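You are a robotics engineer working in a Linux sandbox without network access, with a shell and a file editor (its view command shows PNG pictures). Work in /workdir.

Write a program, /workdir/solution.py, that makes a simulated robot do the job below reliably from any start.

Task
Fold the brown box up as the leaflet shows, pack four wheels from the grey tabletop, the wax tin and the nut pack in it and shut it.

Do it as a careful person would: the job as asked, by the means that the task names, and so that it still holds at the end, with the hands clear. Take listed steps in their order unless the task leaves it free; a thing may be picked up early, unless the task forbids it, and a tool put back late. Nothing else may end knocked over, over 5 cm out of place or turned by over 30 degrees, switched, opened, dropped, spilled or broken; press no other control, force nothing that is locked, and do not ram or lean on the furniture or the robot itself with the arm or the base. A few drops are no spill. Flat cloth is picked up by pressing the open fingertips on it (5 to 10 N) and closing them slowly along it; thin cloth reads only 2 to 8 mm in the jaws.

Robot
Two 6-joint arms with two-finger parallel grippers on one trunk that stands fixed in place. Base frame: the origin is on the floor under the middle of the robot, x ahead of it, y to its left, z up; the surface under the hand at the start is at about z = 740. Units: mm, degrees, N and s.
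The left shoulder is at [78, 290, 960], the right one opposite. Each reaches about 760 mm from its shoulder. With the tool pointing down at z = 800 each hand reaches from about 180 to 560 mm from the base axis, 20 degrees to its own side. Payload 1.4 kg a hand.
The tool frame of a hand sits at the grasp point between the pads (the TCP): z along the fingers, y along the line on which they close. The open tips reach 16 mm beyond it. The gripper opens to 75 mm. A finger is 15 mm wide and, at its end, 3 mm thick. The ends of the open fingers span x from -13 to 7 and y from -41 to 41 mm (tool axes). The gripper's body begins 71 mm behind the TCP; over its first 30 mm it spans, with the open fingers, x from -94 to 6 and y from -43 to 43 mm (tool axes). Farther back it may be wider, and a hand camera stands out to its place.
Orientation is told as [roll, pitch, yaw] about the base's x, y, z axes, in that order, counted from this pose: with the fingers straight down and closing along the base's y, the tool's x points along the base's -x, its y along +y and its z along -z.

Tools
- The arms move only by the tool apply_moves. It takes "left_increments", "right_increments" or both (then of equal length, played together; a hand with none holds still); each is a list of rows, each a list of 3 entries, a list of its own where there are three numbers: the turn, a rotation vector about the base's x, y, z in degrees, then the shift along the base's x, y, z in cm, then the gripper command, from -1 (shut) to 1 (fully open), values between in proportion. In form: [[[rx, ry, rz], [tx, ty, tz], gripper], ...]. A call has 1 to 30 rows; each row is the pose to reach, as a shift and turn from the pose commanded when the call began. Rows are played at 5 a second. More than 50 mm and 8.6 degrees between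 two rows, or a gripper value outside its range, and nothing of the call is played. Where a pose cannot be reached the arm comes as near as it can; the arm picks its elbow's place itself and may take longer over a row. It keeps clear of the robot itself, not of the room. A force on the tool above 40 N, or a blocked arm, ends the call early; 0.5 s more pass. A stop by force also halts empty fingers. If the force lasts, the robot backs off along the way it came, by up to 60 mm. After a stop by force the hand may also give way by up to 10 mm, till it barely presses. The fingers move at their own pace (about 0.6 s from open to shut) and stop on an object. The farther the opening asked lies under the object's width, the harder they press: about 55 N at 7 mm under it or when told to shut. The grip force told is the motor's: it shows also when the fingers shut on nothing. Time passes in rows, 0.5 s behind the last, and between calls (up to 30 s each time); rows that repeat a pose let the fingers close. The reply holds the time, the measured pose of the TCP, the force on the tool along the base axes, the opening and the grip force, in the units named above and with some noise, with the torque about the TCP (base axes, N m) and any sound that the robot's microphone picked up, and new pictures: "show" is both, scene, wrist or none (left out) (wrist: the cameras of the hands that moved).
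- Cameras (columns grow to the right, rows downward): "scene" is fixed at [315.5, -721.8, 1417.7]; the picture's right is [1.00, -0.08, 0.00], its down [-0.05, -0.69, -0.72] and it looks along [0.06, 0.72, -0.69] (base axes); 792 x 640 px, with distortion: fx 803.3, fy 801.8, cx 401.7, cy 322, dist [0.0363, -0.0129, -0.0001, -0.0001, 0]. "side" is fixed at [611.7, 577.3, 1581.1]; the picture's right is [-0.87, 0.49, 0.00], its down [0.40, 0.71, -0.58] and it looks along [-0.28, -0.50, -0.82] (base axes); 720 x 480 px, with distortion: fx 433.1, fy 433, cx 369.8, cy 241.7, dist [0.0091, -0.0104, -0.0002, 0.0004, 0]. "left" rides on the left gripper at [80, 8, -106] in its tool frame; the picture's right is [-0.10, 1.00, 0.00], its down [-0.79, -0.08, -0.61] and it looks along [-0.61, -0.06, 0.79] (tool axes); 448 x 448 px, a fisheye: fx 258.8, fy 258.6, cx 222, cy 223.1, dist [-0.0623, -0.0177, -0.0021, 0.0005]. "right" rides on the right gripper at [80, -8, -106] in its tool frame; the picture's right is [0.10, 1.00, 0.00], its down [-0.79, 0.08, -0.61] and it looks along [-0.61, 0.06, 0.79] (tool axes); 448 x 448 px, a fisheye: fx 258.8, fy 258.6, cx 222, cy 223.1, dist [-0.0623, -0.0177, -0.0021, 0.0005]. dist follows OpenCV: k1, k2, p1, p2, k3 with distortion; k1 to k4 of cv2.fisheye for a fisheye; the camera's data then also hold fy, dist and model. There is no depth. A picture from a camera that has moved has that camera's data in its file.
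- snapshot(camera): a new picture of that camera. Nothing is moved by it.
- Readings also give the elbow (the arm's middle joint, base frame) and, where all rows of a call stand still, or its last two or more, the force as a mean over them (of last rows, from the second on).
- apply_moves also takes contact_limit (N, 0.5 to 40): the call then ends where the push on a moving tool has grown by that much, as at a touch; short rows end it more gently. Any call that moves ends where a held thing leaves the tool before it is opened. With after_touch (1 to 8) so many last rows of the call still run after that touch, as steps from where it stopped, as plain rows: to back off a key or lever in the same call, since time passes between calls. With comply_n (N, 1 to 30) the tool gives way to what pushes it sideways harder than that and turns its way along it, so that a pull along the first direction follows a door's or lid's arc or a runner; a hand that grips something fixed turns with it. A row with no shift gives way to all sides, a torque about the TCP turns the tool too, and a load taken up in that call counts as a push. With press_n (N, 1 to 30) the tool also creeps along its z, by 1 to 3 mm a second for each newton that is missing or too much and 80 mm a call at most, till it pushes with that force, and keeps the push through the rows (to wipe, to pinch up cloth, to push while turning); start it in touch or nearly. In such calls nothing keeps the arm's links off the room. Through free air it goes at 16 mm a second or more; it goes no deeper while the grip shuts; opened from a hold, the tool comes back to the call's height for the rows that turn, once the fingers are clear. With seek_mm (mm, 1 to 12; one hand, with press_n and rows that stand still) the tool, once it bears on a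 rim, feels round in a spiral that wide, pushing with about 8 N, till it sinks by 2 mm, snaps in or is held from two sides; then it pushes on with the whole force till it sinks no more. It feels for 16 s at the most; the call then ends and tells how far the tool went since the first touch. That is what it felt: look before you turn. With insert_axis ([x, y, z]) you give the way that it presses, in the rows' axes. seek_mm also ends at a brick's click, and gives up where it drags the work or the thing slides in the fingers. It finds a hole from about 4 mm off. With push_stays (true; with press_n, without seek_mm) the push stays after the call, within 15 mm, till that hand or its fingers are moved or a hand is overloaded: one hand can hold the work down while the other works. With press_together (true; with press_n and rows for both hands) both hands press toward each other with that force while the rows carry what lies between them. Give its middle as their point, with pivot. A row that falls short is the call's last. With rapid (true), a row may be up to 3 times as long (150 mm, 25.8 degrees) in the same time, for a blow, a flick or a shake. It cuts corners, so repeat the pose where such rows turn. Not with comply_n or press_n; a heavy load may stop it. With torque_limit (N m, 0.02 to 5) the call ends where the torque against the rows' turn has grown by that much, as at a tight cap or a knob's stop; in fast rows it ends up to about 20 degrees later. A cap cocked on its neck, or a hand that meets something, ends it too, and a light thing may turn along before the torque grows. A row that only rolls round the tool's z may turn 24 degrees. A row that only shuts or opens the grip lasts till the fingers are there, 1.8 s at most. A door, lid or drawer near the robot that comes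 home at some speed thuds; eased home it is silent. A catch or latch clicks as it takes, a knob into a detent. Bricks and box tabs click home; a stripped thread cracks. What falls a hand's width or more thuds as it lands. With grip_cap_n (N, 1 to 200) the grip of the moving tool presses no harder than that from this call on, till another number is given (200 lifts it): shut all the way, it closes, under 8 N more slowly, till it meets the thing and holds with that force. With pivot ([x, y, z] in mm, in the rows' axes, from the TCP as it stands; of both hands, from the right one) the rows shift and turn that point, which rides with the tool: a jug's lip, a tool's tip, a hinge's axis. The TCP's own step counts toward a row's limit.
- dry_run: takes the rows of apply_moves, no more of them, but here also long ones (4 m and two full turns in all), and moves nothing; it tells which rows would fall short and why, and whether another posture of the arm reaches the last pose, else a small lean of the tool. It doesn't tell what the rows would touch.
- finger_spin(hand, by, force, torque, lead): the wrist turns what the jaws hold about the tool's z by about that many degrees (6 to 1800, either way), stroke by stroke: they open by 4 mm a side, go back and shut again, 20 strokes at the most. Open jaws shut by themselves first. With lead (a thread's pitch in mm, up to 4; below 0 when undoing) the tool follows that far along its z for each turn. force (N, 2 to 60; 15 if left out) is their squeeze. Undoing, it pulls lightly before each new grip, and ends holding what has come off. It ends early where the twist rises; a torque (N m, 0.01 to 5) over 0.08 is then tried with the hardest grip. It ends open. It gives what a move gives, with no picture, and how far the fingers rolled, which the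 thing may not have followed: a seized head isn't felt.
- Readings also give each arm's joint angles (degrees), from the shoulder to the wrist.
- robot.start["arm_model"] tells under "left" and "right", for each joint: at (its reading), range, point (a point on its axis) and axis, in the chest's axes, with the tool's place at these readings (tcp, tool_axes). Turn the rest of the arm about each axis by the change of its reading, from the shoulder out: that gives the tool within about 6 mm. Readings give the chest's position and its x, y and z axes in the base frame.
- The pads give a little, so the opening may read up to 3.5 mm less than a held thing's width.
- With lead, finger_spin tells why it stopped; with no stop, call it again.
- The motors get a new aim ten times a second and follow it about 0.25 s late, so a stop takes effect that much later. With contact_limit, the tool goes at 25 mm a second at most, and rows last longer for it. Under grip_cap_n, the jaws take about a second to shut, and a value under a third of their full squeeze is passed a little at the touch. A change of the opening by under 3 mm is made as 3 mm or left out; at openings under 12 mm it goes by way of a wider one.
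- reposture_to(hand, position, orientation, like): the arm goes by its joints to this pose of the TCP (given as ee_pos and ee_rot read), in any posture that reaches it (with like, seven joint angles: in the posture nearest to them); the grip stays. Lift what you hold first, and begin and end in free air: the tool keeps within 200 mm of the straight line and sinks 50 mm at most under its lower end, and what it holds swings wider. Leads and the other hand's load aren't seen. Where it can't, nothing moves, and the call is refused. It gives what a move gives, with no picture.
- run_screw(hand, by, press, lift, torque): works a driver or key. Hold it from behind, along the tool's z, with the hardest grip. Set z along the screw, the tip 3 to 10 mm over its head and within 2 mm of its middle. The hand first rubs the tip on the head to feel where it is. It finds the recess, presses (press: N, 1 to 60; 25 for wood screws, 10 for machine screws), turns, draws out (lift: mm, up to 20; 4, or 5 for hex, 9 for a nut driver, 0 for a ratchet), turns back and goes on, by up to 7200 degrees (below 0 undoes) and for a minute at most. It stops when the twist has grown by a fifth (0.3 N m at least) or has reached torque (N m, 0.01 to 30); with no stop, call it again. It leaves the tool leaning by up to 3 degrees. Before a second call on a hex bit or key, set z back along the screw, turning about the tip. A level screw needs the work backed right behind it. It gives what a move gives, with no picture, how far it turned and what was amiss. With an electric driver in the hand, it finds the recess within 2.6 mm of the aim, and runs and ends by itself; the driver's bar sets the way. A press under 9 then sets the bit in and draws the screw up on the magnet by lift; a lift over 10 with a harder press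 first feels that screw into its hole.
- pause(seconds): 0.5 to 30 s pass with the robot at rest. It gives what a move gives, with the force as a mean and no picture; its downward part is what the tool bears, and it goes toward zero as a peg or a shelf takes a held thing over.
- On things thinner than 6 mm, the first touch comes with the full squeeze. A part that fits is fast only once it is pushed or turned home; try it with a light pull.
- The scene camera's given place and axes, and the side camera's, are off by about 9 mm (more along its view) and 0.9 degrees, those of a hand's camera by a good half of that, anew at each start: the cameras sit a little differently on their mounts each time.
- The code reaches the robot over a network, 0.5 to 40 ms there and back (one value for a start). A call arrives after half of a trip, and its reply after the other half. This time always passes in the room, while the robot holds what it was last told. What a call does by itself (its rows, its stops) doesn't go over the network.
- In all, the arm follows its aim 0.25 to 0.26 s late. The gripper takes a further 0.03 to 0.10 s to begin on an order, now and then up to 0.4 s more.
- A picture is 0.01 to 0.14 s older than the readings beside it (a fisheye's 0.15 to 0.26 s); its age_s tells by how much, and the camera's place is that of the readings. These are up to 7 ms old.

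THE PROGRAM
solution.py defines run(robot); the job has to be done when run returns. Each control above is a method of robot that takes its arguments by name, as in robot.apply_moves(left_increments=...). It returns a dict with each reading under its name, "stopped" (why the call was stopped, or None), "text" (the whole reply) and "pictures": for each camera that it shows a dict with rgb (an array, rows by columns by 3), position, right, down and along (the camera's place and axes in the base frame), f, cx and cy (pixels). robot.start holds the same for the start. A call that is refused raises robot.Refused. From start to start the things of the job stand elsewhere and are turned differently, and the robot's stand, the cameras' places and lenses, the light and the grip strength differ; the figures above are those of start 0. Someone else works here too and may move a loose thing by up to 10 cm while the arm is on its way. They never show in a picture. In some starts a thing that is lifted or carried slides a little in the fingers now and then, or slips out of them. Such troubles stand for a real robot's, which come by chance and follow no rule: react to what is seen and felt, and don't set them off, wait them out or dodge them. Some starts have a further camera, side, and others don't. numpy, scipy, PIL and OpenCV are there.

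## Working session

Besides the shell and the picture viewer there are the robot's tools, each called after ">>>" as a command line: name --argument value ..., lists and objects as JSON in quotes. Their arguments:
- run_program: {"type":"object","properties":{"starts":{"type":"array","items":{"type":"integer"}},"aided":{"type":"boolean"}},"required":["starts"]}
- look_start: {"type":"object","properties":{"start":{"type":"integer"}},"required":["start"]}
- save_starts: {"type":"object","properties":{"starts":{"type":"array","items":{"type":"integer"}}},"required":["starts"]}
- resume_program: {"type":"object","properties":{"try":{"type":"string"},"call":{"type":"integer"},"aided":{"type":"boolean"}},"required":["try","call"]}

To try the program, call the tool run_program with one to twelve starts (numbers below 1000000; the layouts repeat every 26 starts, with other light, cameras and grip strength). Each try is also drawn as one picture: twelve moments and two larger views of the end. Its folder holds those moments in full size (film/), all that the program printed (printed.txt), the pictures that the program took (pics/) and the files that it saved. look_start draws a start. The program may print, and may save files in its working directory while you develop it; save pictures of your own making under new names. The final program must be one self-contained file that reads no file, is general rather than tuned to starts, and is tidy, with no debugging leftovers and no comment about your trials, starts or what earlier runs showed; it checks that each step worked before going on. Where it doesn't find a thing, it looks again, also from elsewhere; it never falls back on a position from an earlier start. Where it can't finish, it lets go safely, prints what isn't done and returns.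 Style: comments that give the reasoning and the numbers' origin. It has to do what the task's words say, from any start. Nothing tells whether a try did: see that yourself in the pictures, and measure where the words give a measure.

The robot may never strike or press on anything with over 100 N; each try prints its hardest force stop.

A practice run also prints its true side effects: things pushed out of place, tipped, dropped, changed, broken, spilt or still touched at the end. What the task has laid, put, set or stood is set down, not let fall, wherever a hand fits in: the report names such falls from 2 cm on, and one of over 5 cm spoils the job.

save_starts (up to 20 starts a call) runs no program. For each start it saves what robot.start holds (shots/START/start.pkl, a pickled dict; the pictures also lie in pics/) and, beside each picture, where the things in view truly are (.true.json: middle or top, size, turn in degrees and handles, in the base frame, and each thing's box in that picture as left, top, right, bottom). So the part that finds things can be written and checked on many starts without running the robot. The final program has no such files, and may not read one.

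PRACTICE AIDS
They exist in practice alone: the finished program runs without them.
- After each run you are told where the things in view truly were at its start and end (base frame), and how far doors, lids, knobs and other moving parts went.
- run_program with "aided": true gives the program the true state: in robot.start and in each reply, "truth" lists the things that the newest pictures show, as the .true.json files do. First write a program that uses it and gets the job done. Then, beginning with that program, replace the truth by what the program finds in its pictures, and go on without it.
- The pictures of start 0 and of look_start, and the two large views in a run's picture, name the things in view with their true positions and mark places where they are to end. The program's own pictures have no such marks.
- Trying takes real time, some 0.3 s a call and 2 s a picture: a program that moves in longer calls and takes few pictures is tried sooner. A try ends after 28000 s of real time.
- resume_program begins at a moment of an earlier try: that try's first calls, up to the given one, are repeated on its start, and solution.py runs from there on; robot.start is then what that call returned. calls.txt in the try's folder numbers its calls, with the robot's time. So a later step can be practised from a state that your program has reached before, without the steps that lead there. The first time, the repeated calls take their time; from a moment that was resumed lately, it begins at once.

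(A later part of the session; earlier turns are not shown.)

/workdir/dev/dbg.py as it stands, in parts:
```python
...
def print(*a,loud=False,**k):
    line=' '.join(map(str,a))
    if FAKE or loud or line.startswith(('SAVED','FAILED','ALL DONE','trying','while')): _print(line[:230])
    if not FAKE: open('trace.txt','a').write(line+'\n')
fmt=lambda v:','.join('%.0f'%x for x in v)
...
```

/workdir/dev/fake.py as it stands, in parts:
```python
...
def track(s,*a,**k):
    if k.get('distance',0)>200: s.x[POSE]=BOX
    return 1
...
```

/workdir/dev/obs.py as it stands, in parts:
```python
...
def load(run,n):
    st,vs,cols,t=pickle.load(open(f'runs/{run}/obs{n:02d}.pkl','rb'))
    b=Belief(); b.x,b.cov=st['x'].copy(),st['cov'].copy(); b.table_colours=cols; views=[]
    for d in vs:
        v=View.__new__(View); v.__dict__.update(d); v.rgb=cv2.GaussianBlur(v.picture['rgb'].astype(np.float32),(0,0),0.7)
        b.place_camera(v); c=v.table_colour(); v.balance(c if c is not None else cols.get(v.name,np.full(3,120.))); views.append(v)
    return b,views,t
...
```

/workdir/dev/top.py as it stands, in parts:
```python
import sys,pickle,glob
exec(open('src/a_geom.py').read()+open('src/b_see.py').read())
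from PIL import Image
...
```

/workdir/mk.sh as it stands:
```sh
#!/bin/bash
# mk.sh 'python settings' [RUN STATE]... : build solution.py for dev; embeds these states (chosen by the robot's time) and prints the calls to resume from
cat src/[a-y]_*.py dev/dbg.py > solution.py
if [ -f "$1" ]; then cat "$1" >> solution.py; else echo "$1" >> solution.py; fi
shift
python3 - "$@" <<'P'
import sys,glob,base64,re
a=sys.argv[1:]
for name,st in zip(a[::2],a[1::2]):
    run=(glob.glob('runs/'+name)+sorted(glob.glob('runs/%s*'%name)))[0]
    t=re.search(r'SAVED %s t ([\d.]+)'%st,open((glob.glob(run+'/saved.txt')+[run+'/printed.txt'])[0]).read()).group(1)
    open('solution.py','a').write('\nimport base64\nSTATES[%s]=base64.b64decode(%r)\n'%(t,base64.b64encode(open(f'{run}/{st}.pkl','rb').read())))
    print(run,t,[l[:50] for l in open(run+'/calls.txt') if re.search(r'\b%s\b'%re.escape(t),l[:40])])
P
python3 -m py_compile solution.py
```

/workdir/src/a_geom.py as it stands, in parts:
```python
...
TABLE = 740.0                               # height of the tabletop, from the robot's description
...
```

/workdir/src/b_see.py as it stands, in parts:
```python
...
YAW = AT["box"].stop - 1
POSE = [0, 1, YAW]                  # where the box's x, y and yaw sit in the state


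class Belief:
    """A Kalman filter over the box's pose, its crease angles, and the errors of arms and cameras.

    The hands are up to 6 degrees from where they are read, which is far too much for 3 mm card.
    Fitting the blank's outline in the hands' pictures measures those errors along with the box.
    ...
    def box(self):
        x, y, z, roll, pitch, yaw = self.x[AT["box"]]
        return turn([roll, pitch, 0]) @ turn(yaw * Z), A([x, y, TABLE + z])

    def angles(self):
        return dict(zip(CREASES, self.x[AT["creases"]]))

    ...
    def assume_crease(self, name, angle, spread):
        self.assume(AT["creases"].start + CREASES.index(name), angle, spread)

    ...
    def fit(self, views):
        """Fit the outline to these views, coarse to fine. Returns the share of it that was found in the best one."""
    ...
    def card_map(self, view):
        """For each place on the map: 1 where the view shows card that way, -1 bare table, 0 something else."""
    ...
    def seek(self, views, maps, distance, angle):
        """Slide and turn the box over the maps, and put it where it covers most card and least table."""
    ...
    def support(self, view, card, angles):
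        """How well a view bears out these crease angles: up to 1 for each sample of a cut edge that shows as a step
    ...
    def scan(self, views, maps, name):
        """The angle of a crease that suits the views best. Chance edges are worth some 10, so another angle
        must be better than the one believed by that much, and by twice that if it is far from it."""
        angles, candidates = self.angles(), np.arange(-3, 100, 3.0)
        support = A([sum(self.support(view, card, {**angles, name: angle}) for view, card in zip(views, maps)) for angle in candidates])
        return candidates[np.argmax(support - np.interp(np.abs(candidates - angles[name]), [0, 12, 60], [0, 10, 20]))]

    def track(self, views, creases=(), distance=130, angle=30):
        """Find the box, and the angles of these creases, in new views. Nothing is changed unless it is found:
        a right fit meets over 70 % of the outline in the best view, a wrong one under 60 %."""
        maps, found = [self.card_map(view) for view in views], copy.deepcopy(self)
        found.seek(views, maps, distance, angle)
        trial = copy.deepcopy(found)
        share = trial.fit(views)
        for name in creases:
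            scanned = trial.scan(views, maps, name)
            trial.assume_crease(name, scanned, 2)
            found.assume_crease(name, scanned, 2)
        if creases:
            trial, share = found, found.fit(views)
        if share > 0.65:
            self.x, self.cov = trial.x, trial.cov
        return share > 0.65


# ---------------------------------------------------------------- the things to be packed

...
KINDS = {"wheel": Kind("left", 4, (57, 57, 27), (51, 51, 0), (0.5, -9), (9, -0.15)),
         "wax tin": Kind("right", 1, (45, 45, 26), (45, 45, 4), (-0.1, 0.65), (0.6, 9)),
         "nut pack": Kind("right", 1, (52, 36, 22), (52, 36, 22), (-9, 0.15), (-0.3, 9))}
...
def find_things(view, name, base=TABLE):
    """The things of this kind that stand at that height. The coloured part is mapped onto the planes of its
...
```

```bash
cd /workdir && for s in 22 23 3 12 11; do awk '/^== 11/,/^== 12/' runs/055_start$s/trace.txt | grep -E "fold_wing:159[34]" | cut -c1-140; done; for s in 11 ; do echo "#### $s"; awk '/^== 16/,0' runs/055_start$s/trace.txt | grep -vE "observe:|look_at:1004 l" | sed -E 's/ shut_lid:1/ /' | cut -c1-150 | awk '{k=$2 $3 $4; if (k!=p || /heard|stopped/) print; p=k}' | head -50; done
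```

```text
  17 fold_wing:1593 r 203,-127,115 d -1,5,2 F 3,-1,2 w4 
  17 fold_wing:1594 r 171,-84,141 d 4,-15,-3 F 1,-2,1 w2 
  17 fold_wing:1593 r 204,-127,114 d -7,7,7 F 3,-4,4 w2 
  17 fold_wing:1594 r 171,-84,141 d 2,-13,-2 F 1,-2,1 w2 
  18 fold_wing:1593 r 204,-127,114 d -2,10,8 F 2,-4,5 w3 
  18 fold_wing:1594 r 169,-84,142 d 5,-16,-0 F 1,-1,3 w2 
  18 fold_wing:1593 r 203,-127,115 d -8,10,7 F 1,-2,4 w3 
  18 fold_wing:1594 r 170,-84,141 d 3,-15,-4 F 1,-2,0 w2 
  17 fold_wing:1593 r 203,-127,115 d -9,8,8 F 2,-2,3 w3 
  17 fold_wing:1594 r 171,-84,141 d 2,-12,-3 F -1,-0,-1 w2 
#### 11
== 16 turn the box for shutting (real 2426)
  23 hold_front:1330 l -79,-30,73 d -1,-0,0 F -2,-0,1 w39 
  23 hold_front:1331 l -79,-30,33 d -2,-1,-0 F -0,-1,1 w39 
  23 hold_front:1332 l -79,-30,33 d -2,-1,-1 F -0,1,3 w9 
  23 relax:1274 l -80,-31,32 d 0,-0,0 F 2,0,-0 w9 
  23 carry_box:1305 l -6,104,32 d 1,0,-1 F -5,-2,-2 w9 
  23 move_box:1619 l -80,-31,32 d -0,1,-1 F 0,-3,0 w35 
  23 move_box:1619 l -80,-31,92 d -1,-1,-2 F 0,-2,-3 w35 
  23 move_box:1619 l -161,-229,220 d 1,1,2 F -1,4,2 w75 
  23 look_at:1004 r 0,0,0 d 0,3,-1 F 2,1,0 w74 box=430,-24,741,-116,0 beR=95 wR=91 B=35 sR=89 beL=93 T=75 fl=70
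  24 OBS 425,-25,-116 -> 423,-25,-115 err [-6.9 -1.3  0.6] 95% 
== 17 shut the lid (real 2496)
  24 629 l -83,-45,65 d 1,-1,-1 F 1,-0,1 w29 
  24 629 l -83,-45,49 d 1,-0,3 F 1,-3,3 w29 
  24 629 l -83,-45,52 d -4,-1,-7 F -0,1,15 w29 
  24 632 r 191,55,63 d -1,-2,-0 F 3,2,-3 w0 
  24 633 r 85,55,126 d -4,-0,4 F 1,-0,-1 w0 
  24 634 r 64,55,124 d -2,1,1 F 4,-2,2 w0 
  24 634 r 45,55,117 d 0,-1,-2 F 4,-1,0 w0 
  24 634 r 34,55,110 d 3,-1,-5 F 3,-1,2 w0 
  24 634 r 27,55,103 d 3,-1,-4 F 6,-5,2 w0 
  24 634 r 20,55,94 d 4,-1,-4 F 6,-3,2 w0 
  24 634 r 15,55,87 d 4,-1,-2 F 5,-2,1 w0 
  24 635 l -83,-45,53 d -5,-1,-2 F -2,2,18 w29 
  24 636 r 10,55,73 d 5,-1,0 F 4,-1,8 w0 
  24 637 r 8,55,66 d 5,-0,-5 F 5,-4,6 w0 
  24 638 l -83,-45,53 d -6,-2,-10 F 0,-4,18 w29 
  24 639 l -108,-45,65 d -0,-2,-4 F 2,-6,0 w29 
  24 640 l -131,-45,98 d -1,-1,-3 F 2,-2,-2 w29 
  24 640 l -164,-226,220 d -1,-1,1 F 0,4,2 w75 
  24 641 r 7,55,53 d 7,-1,6 F 4,-1,18 w0 
  24 645 r 31,60,107 d 2,-4,-3 F -1,0,-2 w0 
  24 645 r 378,32,220 d -2,1,0 F -1,3,0 w75 
  24 look_at:1004 r 32,0,28 d 4,2,-2 F 2,-0,0 w75 box=432,-23,741,-115,0 fl=72 L=52 wR=91 wL=88 beR=89 B=56 beL=88 sR=89
  25 OBS 423,-25,-115 -> 427,-24,-113 err [-4.6 -0.7  1.6] 77% B=8/56 L=79/52 fl=88/72
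  25 629 l -83,-45,65 d -0,-2,-1 F 0,-1,1 w29 
  25 629 l -83,-45,49 d -0,-2,1 F 0,0,2 w29 
  25 629 l -83,-45,52 d -2,-3,-7 F 1,1,16 w29 
  25 632 r 151,55,83 d -1,0,-2 F 1,2,1 w0 
  25 633 r 8,55,68 d 19,0,6 F 9,-3,7 w0 
  25 635 l -83,-45,53 d -8,-3,-3 F -3,0,16 w29 
  25 636 r 10,55,73 d 15,2,-3 F -1,4,2 w0 
  25 637 r 8,55,66 d 15,1,2 F 9,-5,11 w0 
  25 638 l -83,-45,53 d -9,-4,-13 F 0,-4,18 w29 
  25 639 l -108,-45,65 d -1,-4,-9 F 2,-4,1 w29 
  25 640 l -131,-45,98 d 0,-1,-2 F -2,5,-2 w29 
  25 640 l -169,-223,220 d -0,1,1 F -1,4,2 w75 
  25 641 r 7,55,53 d 17,1,12 F 7,-1,21 w0 
  25 645 r 31,60,107 d 3,-0,-2 F -3,4,-1 w0 
  25 645 r 382,15,220 d -2,-2,1 F -1,0,-0 w75 
```

```bash
cd /workdir && for s in 22 3 12; do echo "#### $s"; awk '/^== 17/,0' runs/055_start$s/trace.txt | grep -vE "observe:|look_at:1004 l" | sed -E 's/ shut_lid:1/ /' | cut -c1-130 | tac | awk '{k=$2 $3 $4; if (k!=p || /heard|stopped/) print; p=k}' | tac | grep -v w7[345] | head -26; done
```

```text
#### 22
== 17 shut the lid (real 2942)
  28 629 l -83,-45,65 d 0,1,-0 F 0,-0,1 w30 
  28 629 l -83,-45,49 d 1,0,3 F 0,-2,3 w30 
  28 629 l -83,-45,52 d -1,-1,-5 F -0,3,16 w30 
  28 632 r 192,55,62 d 1,-2,-1 F 2,4,-4 w0 
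  28 633 r 84,55,126 d -4,0,3 F 2,-1,-2 w0 
  28 634 r 64,55,124 d -2,1,2 F 5,-5,2 w0 
  28 634 r 45,55,117 d -0,-0,-3 F 6,-4,2 w0 
  28 634 r 34,55,110 d 1,0,-2 F 4,-4,2 w0 
  28 634 r 27,55,103 d 2,0,-4 F 5,-6,3 w0 
  28 634 r 20,55,94 d 3,0,-3 F 4,-2,3 w0 
  28 634 r 15,55,87 d 3,0,-3 F 5,-3,2 w0 
  28 635 l -83,-45,53 d 1,-1,-3 F -1,0,17 w30 
  28 636 r 10,55,73 d 4,0,1 F 3,1,6 w0 
  28 637 r 8,55,66 d 6,0,6 F 8,-3,10 w0 
  28 638 l -83,-45,53 d -7,-1,-10 F 1,-3,20 w30 
  28 639 l -108,-45,65 d -1,-1,-4 F 1,-3,-0 w30 
  28 640 l -131,-45,98 d -1,0,-2 F 0,-1,-2 w30 
  28 641 r 6,55,53 d 7,-0,-5 F 4,-2,14 w0 
  28 645 r 31,60,107 d 1,-1,-1 F -1,0,-2 w0 
  29 OBS 424,-26,-115 -> 425,-25,-115 err [-14.6   1.2   0.8] 100% B=87/88 L=94/94
ALL DONE 1359.7
#### 3
== 17 shut the lid (real 2950)
  27 629 l -83,-45,65 d -0,0,-1 F -0,-0,1 w30 
  27 629 l -83,-45,49 d -0,-1,3 F -0,-1,3 w30 
  27 629 l -83,-45,52 d -2,-1,-5 F 0,1,18 w30 
  27 632 r 192,55,62 d 1,-1,0 F 2,4,-3 w0 
  27 633 r 84,55,126 d -4,1,5 F 2,-2,-1 w0 
  27 634 r 64,55,124 d -2,1,1 F 5,-4,0 w0 
  27 634 r 45,55,117 d 0,0,-3 F 5,-5,2 w0 
  27 634 r 34,55,110 d 0,-0,-3 F 5,-2,0 w0 
  27 634 r 27,55,103 d 2,0,-3 F 5,-2,1 w0 
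  27 634 r 20,55,94 d 3,-0,-3 F 6,-4,2 w0 
  27 634 r 15,55,87 d 3,-0,-3 F 5,-4,2 w0 
  27 635 l -83,-45,53 d -2,-1,-2 F -2,-2,16 w30 
  27 636 r 10,55,73 d 5,-0,1 F 2,-0,6 w0 
  27 637 r 8,55,66 d 6,0,1 F 6,-4,9 w0 
  27 638 l -83,-45,53 d -7,-2,-9 F 0,-2,20 w30 
  27 639 l -108,-45,65 d -2,-3,-7 F -1,2,-2 w30 
  27 640 l -131,-45,98 d -2,0,-1 F 1,1,-2 w30 
  27 641 r 7,55,53 d 8,-0,-4 F 2,-1,15 w0 
  27 645 r 31,60,107 d -0,0,-1 F -3,2,-2 w0 
  28 OBS 422,-25,-116 -> 422,-24,-116 err [1.4 5.1 0.2] 100% B=88/88 L=91/94
ALL DONE 1352.2
#### 12
== 17 shut the lid (real 2847)
  25 629 l -83,-45,65 d 1,1,-2 F 0,-0,0 w30 
  25 629 l -83,-45,49 d 1,0,4 F -1,1,4 w30 
  25 629 l -83,-45,52 d -2,-0,-4 F 1,0,18 w30 
  25 632 r 192,55,62 d -1,-2,-2 F 2,2,-3 w0 
  25 633 r 85,55,126 d -3,2,5 F 1,1,-1 w0 
  25 634 r 64,55,124 d -2,1,1 F 5,-3,1 w0 
  25 634 r 45,55,117 d 2,-0,-3 F 6,-3,1 w0 
  25 634 r 34,55,110 d 1,-0,-4 F 2,-0,2 w0 
  25 634 r 27,55,103 d 3,-0,-4 F 6,-5,3 w0 
  25 634 r 20,55,94 d 3,-0,-5 F 5,-3,2 w0 
  25 634 r 15,55,87 d 4,-1,-3 F 5,-3,2 w0 
  25 635 l -83,-45,53 d 2,-0,-2 F -1,-0,17 w30 
  25 636 r 10,55,73 d 6,-1,1 F 5,0,9 w0 
  25 637 r 8,55,66 d 9,-0,7 F 5,-2,12 w0 
  25 638 l -83,-45,53 d -4,-1,-7 F 0,-1,18 w30 
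  25 639 l -108,-45,65 d -1,-3,-6 F 2,-3,0 w30 
  25 640 l -131,-45,98 d -1,-2,-4 F 0,1,-2 w30 
  25 641 r 7,55,53 d 9,-0,-4 F 2,0,14 w0 
  25 645 r 31,60,107 d 1,0,-1 F 0,-1,-2 w0 
  26 OBS 424,-25,-116 -> 425,-24,-116 err [-1.7  2.1  0.4] 99% T=79/83 B=87/88 L=92/93
ALL DONE 1282.4
```

```bash
cd /workdir && cat dev/obs.py; python3 - <<'E'
import pickle,cv2,numpy as np
ims=[]
for n in (24,25):
    b,views,tc,t=pickle.load(open('runs/055_start11/obs%02d.pkl'%n,'rb'))
    for v in views:
        if v['name'] in('left','right'): ims.append(v['picture']['rgb'])
cv2.imwrite('dev/v.png',np.hstack(ims)[...,::-1])
E
```

```text
# offline look at saved observes: load(run,n) -> belief, views, truth
import sys,types,pickle,glob
sol=types.ModuleType('s'); exec(compile(open('solution.py').read(),'solution.py','exec'),sol.__dict__)
globals().update({k:v for k,v in sol.__dict__.items() if not k.startswith('__') and k!='print'})
def load(run,n):
    st,vs,cols,t=pickle.load(open(f'runs/{run}/obs{n:02d}.pkl','rb'))
    b=Belief(); b.x,b.cov=st['x'].copy(),st['cov'].copy(); b.table_colours=cols; views=[]
    for d in vs:
        v=View.__new__(View); v.__dict__.update(d); v.rgb=cv2.GaussianBlur(v.picture['rgb'].astype(np.float32),(0,0),0.7)
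        b.place_camera(v); c=v.table_colour(); v.balance(c if c is not None else cols.get(v.name,np.full(3,120.))); views.append(v)
    return b,views,t
def draw(b,views,size=420,name='dev/v.png',half=260):
    out=[]
    for v in views:
        b.place_camera(v); im=np.ascontiguousarray(v.picture['rgb'][...,::-1]); k=3; im=cv2.resize(im,None,fx=k,fy=k,interpolation=cv2.INTER_CUBIC)
        fr=b.frames(); P=rim_points(fr); vis=first_hit(fr,v.eye,P)[1]>-4; px=v.pixels(P)
        for p in px[vis]: cv2.circle(im,tuple(((p+.5)*k).astype(int)),2,(0,255,0),-1)
        lo,hi=px.min(0)-25,px.max(0)+25; c=(lo+hi)/2; r=min(max(hi-lo)/2,260)
        M=np.array([[size/(2*r*k),0,size/2-c[0]*size/(2*r)],[0,size/(2*r*k),size/2-c[1]*size/(2*r)]])
        out.append(cv2.warpAffine(cv2.GaussianBlur(im,(0,0),.8),M,(size,size)))
    cv2.imwrite(name,np.hstack(out)); return np.hstack(out)
```

View /workdir/dev/v.png

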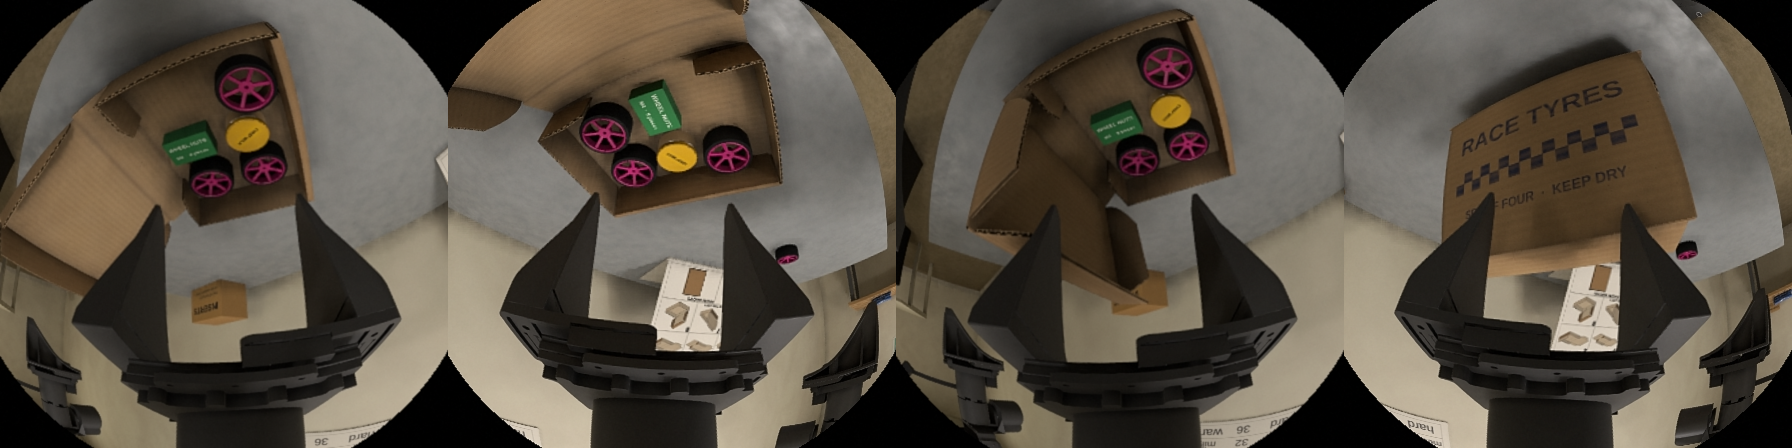

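```bash
cd /workdir && cat > dev/t14.py <<'E'
exec(open('dev/obs.py').read())
for run,ns in (('055_start11',(24,25,26,27,28)),('055_start3',(27,)),('055_start22',(28,)),('055_start12',(25,))):
  for n in ns:
    b,views,t=load(run,n); ok=b.track(views); Q,o=b.box()
    print(run,n,ok,{k:round(v) for k,v in t.items() if k in('back wall','lid','lid flap','wall top','inner wall','front wall')})
    for v in views:
        print('  ',v.name,[(th.name[:3],*((th.place-o)@Q)[:2].round().astype(int).tolist(),round(th.doubt,1)) for name in KINDS for th in find_things(v,name,TABLE+3)])
E
python3 dev/t14.py | cut -c1-230; awk '/^== 17/,0' runs/055_start11/trace.txt | grep -E "OBS|:1641"
```

```text
055_start11 24 True {'lid flap': 70, 'lid': -1, 'wall top': 75, 'front wall': 90, 'back wall': 35, 'inner wall': 104}
   scene [('whe', -395, -126, np.float64(12.0)), ('whe', -44, -60, np.float64(11.5))]
   side [('whe', -25, 59, np.float64(10.6)), ('whe', -407, -129, np.float64(6.3)), ('whe', 32, 57, np.float64(11.6)), ('whe', -34, -57, np.float64(20.4)), ('wax', -24, -1, np.float64(9.0)), ('nut', 42, -3, np.float64(17.0))]
   left [('whe', -31, 58, np.float64(2.9)), ('whe', 37, 58, np.float64(3.5)), ('whe', -43, -56, np.float64(2.5)), ('wax', -27, 0, np.float64(3.4)), ('nut', 38, -1, np.float64(3.1))]
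   right [('whe', -33, 58, np.float64(3.0)), ('whe', -385, -127, np.float64(6.1)), ('whe', 35, 58, np.float64(2.7)), ('whe', -44, -56, np.float64(2.8)), ('wax', -29, 0, np.float64(5.1)), ('wax', 76, -80, np.float64(16.9)), ('nut',
055_start11 25 True {'wall top': 82, 'lid': 52, 'front wall': 90, 'inner wall': 98, 'lid flap': 72, 'back wall': 56}
   scene [('whe', -395, -119, np.float64(11.4))]
   side [('whe', -407, -120, np.float64(6.8)), ('whe', -33, -56, np.float64(20.4)), ('wax', -24, -1, np.float64(9.1)), ('nut', 45, -2, np.float64(16.1))]
   left [('whe', -31, 57, np.float64(3.0)), ('whe', 37, 57, np.float64(3.1)), ('whe', -43, -57, np.float64(2.6)), ('wax', -27, -1, np.float64(3.6)), ('nut', 38, -2, np.float64(2.9))]
   right [('whe', -383, -118, np.float64(6.6))]
055_start11 26 True {'wall top': 82, 'front wall': 90, 'inner wall': 98, 'lid': 51, 'lid flap': 72, 'back wall': 56}
   scene [('whe', -390, -101, np.float64(11.4))]
   side [('whe', -402, -102, np.float64(6.9)), ('whe', -34, -56, np.float64(21.2)), ('wax', -23, 0, np.float64(9.4)), ('nut', 45, -2, np.float64(16.3))]
   left [('whe', -31, 57, np.float64(3.0)), ('whe', 37, 57, np.float64(3.1)), ('whe', -43, -56, np.float64(2.5)), ('wax', -27, 0, np.float64(4.3)), ('nut', 38, -1, np.float64(2.7))]
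   right [('whe', -373, -101, np.float64(5.7))]
055_start11 27 True {'wall top': 82, 'front wall': 90, 'inner wall': 97, 'lid': 52, 'lid flap': 72, 'back wall': 57}
   scene [('whe', -387, -90, np.float64(11.4))]
   side [('whe', -400, -90, np.float64(6.4)), ('whe', -35, -56, np.float64(20.2)), ('wax', -24, 0, np.float64(9.1)), ('nut', 46, -2, np.float64(15.9))]
   left [('whe', -31, 58, np.float64(3.0)), ('whe', 37, 57, np.float64(3.1)), ('whe', -43, -56, np.float64(2.6)), ('wax', -27, -1, np.float64(3.5)), ('nut', 38, -2, np.float64(2.8))]
   right [('whe', -377, -89, np.float64(6.3))]
055_start11 28 True {'wall top': 82, 'front wall': 89, 'inner wall': 96, 'lid flap': 72, 'lid': 52, 'back wall': 57}
   scene [('whe', -381, -80, np.float64(11.5))]
   side [('whe', -395, -80, np.float64(6.4)), ('whe', -34, -57, np.float64(19.7)), ('wax', -23, -1, np.float64(8.8)), ('nut', 47, -3, np.float64(16.2))]
   left [('whe', -31, 57, np.float64(3.0)), ('whe', 36, 57, np.float64(3.1)), ('whe', -44, -57, np.float64(1.9)), ('wax', -27, -1, np.float64(3.5)), ('nut', 38, -2, np.float64(2.8))]
   right [('whe', -378, -79, np.float64(6.4))]
055_start3 27 True {'lid flap': 70, 'lid': 0, 'wall top': 76, 'front wall': 90, 'back wall': 36, 'inner wall': 103}
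   scene [('whe', 22, 61, np.float64(21.3)), ('whe', -32, -57, np.float64(8.8)), ('whe', 38, -60, np.float64(8.8)), ('wax', -20, 2, np.float64(17.3)), ('nut', 36, 1, np.float64(10.8))]
   side [('whe', -27, 61, np.float64(11.7)), ('whe', 33, 57, np.float64(10.9)), ('whe', -25, -57, np.float64(10.8)), ('whe', 35, -60, np.float64(9.2)), ('wax', -23, 9, np.float64(10.3)), ('nut', 38, -2, np.float64(14.3))]
   left [('whe', -34, 60, np.float64(3.1)), ('whe', 36, 56, np.float64(3.5)), ('whe', -32, -57, np.float64(2.5)), ('whe', 40, -58, np.float64(2.6)), ('wax', -28, 9, np.float64(4.2)), ('nut', 37, 4, np.float64(5.2))]
   right [('whe', -34, 60, np.float64(3.0)), ('whe', 36, 57, np.float64(2.8)), ('whe', -33, -56, np.float64(2.8)), ('whe', 39, -58, np.float64(1.8)), ('wax', 79, 70, np.float64(17.4)), ('wax', -30, 10, np.float64(5.6)), ('wax', 75
055_start22 28 True {'lid flap': 71, 'lid': -1, 'wall top': 75, 'front wall': 90, 'back wall': 35, 'inner wall': 104}
   scene [('whe', -42, 74, np.float64(29.4)), ('whe', -39, -55, np.float64(13.6)), ('whe', 19, -63, np.float64(22.4)), ('wax', -24, -15, np.float64(25.6))]
   side [('whe', -36, 58, np.float64(8.4)), ('whe', 34, 58, np.float64(9.1)), ('whe', -40, -56, np.float64(8.9)), ('whe', 20, -49, np.float64(19.0)), ('wax', -26, 0, np.float64(10.2)), ('nut', 34, -2, np.float64(9.1))]
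   left [('whe', -35, 55, np.float64(2.9)), ('whe', 35, 57, np.float64(3.5)), ('whe', -38, -55, np.float64(2.5)), ('whe', 32, -58, np.float64(2.6)), ('wax', -25, 0, np.float64(3.4)), ('nut', 38, 2, np.float64(3.5))]
   right [('whe', -36, 57, np.float64(3.0)), ('whe', 35, 59, np.float64(2.7)), ('whe', -39, -55, np.float64(2.8)), ('whe', 31, -57, np.float64(2.5)), ('wax', -26, 1, np.float64(3.6)), ('nut', 35, 1, np.float64(2.3))]
055_start12 25 True {'lid flap': 70, 'lid': -1, 'wall top': 77, 'front wall': 90, 'back wall': 35, 'inner wall': 102}
   scene [('whe', -36, 58, np.float64(7.9)), ('whe', 23, 58, np.float64(7.8)), ('whe', -38, -56, np.float64(7.3)), ('whe', -292, -284, np.float64(7.6)), ('wax', -26, -1, np.float64(9.8)), ('nut', 38, -2, np.float64(9.9))]
   side [('whe', -36, 57, np.float64(8.0)), ('whe', 26, 57, np.float64(7.9)), ('whe', -36, -56, np.float64(9.5)), ('whe', -287, -284, np.float64(8.8)), ('wax', -25, -4, np.float64(10.2)), ('nut', 36, -2, np.float64(8.8))]
   left [('whe', -38, 56, np.float64(3.0)), ('whe', 25, 56, np.float64(3.0)), ('whe', -35, -57, np.float64(1.8)), ('wax', -26, -3, np.float64(4.2)), ('nut', 38, -1, np.float64(3.5))]
   right [('whe', -37, 57, np.float64(3.4)), ('whe', 25, 57, np.float64(2.7)), ('whe', -36, -57, np.float64(2.8)), ('whe', -275, -279, np.float64(5.8)), ('wax', -26, -2, np.float64(3.8)), ('wax', 76, -83, np.float64(17.3)), ('nut'
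  24 shut_lid:1641 r 7,55,53 d 7,-1,6 F 4,-1,18 w0 
  25 OBS 423,-25,-115 -> 427,-24,-113 err [-4.6 -0.7  1.6] 77% B=8/56 L=79/52 fl=88/72
  25 shut_lid:1641 r 7,55,53 d 17,1,12 F 7,-1,21 w0 
  26 OBS 427,-24,-113 -> 431,-15,-111 err [-5.3 -0.6  0.8] 86% B=7/56 L=78/51 fl=88/72
  26 shut_lid:1641 r 7,55,53 d 13,2,13 F 5,1,20 w0 
  27 OBS 431,-15,-111 -> 434,-8,-110 err [-5.4  0.6  0.4] 85% B=11/57 L=76/52 fl=88/72
  27 shut_lid:1641 r 7,55,53 d 13,1,13 F 6,-2,20 w0 
  28 OBS 434,-8,-110 -> 438,-2,-108 err [-4.2  0.4  0.3] 84% B=5/57 L=78/52 fl=88/72
```

```bash
cd /workdir && cp -r src dev/src_055b && python3 - <<'E'
s=open('src/b_see.py').read()
old=s[s.index("    def track(self"):s.index("# ---------------------------------------------------------------- the things to be packed")]
new='''    def found_as(self, shape, views, maps, distance, angle):
        """The belief that results if the box is sought in that shape: how well it is borne out, the share of
        its outline that was met, and itself."""
        trial = copy.deepcopy(self)
        for name, value, spread in shape:
            trial.assume_crease(name, value, spread)
        trial.seek(views, maps, distance, angle)
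        share = trial.fit(views)
        return sum(trial.support(view, card, trial.angles()) for view, card in zip(views, maps)), share, trial

    def track(self, views, creases=(), distance=130, angle=30):
        """Find the box, and the angles of these creases, in new views. Nothing is changed unless it is found:
        a right fit meets over 70 % of the outline in the best view, a wrong one under 60 %."""
        search = views, [self.card_map(view) for view in views], distance, angle
        if creases in RESTING_SHAPES:
            shapes = [[(name, value, 8) for name, value in zip(creases, shape)] for shape in RESTING_SHAPES[creases]]
            _, share, trial = max((self.found_as(shape, *search) for shape in shapes), key=lambda found: found[0])
        else:
            _, share, trial = self.found_as([], *search)
            for name in creases:
                trial.assume_crease(name, trial.scan(*search[:2], name), 2)
            if creases:
                _, share, trial = self.found_as([(name, trial.angles()[name], 2) for name in creases], *search)
        if share > 0.65:
            self.x, self.cov = trial.x, trial.cov
        return share > 0.65


'''
s=s.replace(old,new)
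s=s.replace('''POSE = [0, 1, YAW]                  # where the box's x, y and yaw sit in the state
''','''POSE = [0, 1, YAW]                  # where the box's x, y and yaw sit in the state
# Creases in a row can't be measured one by one, but they come to rest in few shapes: card that was folded
# to 90 degrees springs back to a little over 50 unless something holds it.
FRONT_CREASES, LID_CREASES = ("front wall", "wall top", "inner wall"), ("back wall", "lid")
RESTING_SHAPES = {FRONT_CREASES: [(0, 0, 0), (52, 5, 5), (52, 35, 15), (52, 50, 55), (90, 80, 100)],
                  LID_CREASES: [(35, 0), (52, 25), (56, 52), (84, 80), (88, 92)]}
''')
open('src/b_see.py','w').write(s)
E
./mk.sh ''; cat > dev/t15.py <<'E'
exec(open('dev/obs.py').read())
import time
from multiprocessing import Pool
def one(a):
    run,n,cr=a; cr=FRONT_CREASES if cr=='f' else LID_CREASES
    b,views,t=load('055_start%d'%run,n); maps=[b.card_map(v) for v in views]; t0=time.time()
    out=[b.found_as([(k,v,8) for k,v in zip(cr,sh)],views,maps,130,30) for sh in RESTING_SHAPES[cr]]
    return '%d/%d true %s | '%(run,n,fmt([t.get(k,-99) for k in cr]))+' '.join('%s%.0f(%.0f%%:%s)'%('*'*int(o[0]==max(x[0] for x in out)),o[0],100*o[1],fmt([o[2].angles()[k] for k in cr])) for o in out)+' %.0fs'%(time.time()-t0)
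jobs=[(10,8,'f'),(1,9,'f'),(8,12,'f'),(8,13,'f'),(8,10,'f'),(5,12,'f'),(12,11,'f'),(22,10,'f'),(3,11,'f'),(11,10,'f'),(23,10,'f'),(11,25,'l'),(11,26,'l'),(11,28,'l'),(11,24,'l'),(22,29,'l'),(3,28,'l'),(12,26,'l')]
with Pool(6) as p: print('\n'.join(p.map(one,jobs)))
E
nproc; OMP_NUM_THREADS=1 python3 dev/t15.py
```

```text
2
10/8 true 51,53,37 | 2263(90%:-18,-12,-10) 2395(89%:50,31,28) 2485(89%:50,57,31) *2498(89%:51,49,43) 2431(90%:48,62,95) 7s
1/9 true 51,48,57 | 1013(12%:14,4,2) 963(14%:60,6,5) 1000(16%:63,30,10) 1177(12%:66,38,43) *1284(12%:99,80,100) 7s
8/12 true 53,49,64 | 2022(82%:-15,-7,-5) 2231(100%:54,44,29) 2236(86%:53,53,22) *2370(84%:53,59,53) 2289(98%:53,58,85) 6s
8/13 true 53,49,64 | 2008(84%:-13,-8,-8) 2101(100%:54,22,19) 2258(100%:54,46,28) *2365(100%:54,56,58) 2297(100%:54,53,83) 6s
8/10 true 90,70,109 | 1735(95%:-23,-10,-9) 1458(70%:45,1,1) 1945(99%:88,44,37) 1955(99%:88,38,58) *1995(100%:89,81,100) 6s
5/12 true 90,72,107 | 1769(93%:-20,-9,-8) 1815(97%:66,7,7) 2016(100%:77,38,18) 2121(96%:88,38,57) *2158(97%:89,82,100) 6s
12/11 true 90,80,99 | 2091(86%:2,0,0) 2510(83%:66,39,34) 2572(96%:85,37,42) 2590(98%:85,39,57) *2680(98%:88,81,100) 7s
22/10 true 90,80,100 | 2339(91%:-13,-19,-20) 2080(90%:58,5,5) 2388(92%:67,61,38) 2410(92%:67,53,58) *2512(100%:89,81,100) 7s
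3/11 true 90,80,99 | 1635(87%:0,0,0) 2005(91%:67,7,8) 2074(93%:67,58,36) 2141(99%:86,39,60) *2213(99%:89,81,100) 7s
11/10 true 90,80,99 | 1955(87%:3,0,0) 2170(93%:66,6,6) 2292(93%:66,61,38) 2355(100%:87,35,62) *2420(100%:89,81,100) 7s
23/10 true 90,79,100 | 2653(87%:-6,-15,0) 2334(73%:47,0,1) 2900(99%:89,46,31) 2948(99%:89,41,58) *2969(99%:90,81,100) 7s
11/25 true 56,52 | 1715(33%:37,16) 2714(99%:55,44) *2714(99%:54,45) 1010(71%:96,84) 1011(71%:95,84) 6s
11/26 true 56,51 | 1806(31%:47,0) *2784(100%:57,42) 2783(100%:55,43) 1010(74%:96,84) 1011(74%:96,84) 6s
11/28 true 57,52 | 1755(41%:50,-5) *2785(97%:54,45) 2782(97%:53,46) 1010(71%:96,83) 1012(71%:96,83) 6s
11/24 true 35,-1 | *2458(99%:37,-2) 1545(21%:54,25) 1047(32%:58,60) 947(71%:96,83) 991(72%:93,86) 6s
22/29 true 88,94 | -421(100%:52,6) -382(69%:54,23) -783(83%:64,29) 984(100%:88,89) *1007(100%:86,95) 6s
3/28 true 88,94 | -449(50%:36,0) -718(86%:42,37) -243(30%:63,53) 1217(100%:89,89) *1236(100%:88,91) 6s
12/26 true 88,93 | -547(68%:36,0) -562(61%:44,36) 897(80%:87,67) 1248(99%:88,89) *1272(99%:87,92) 6s
```

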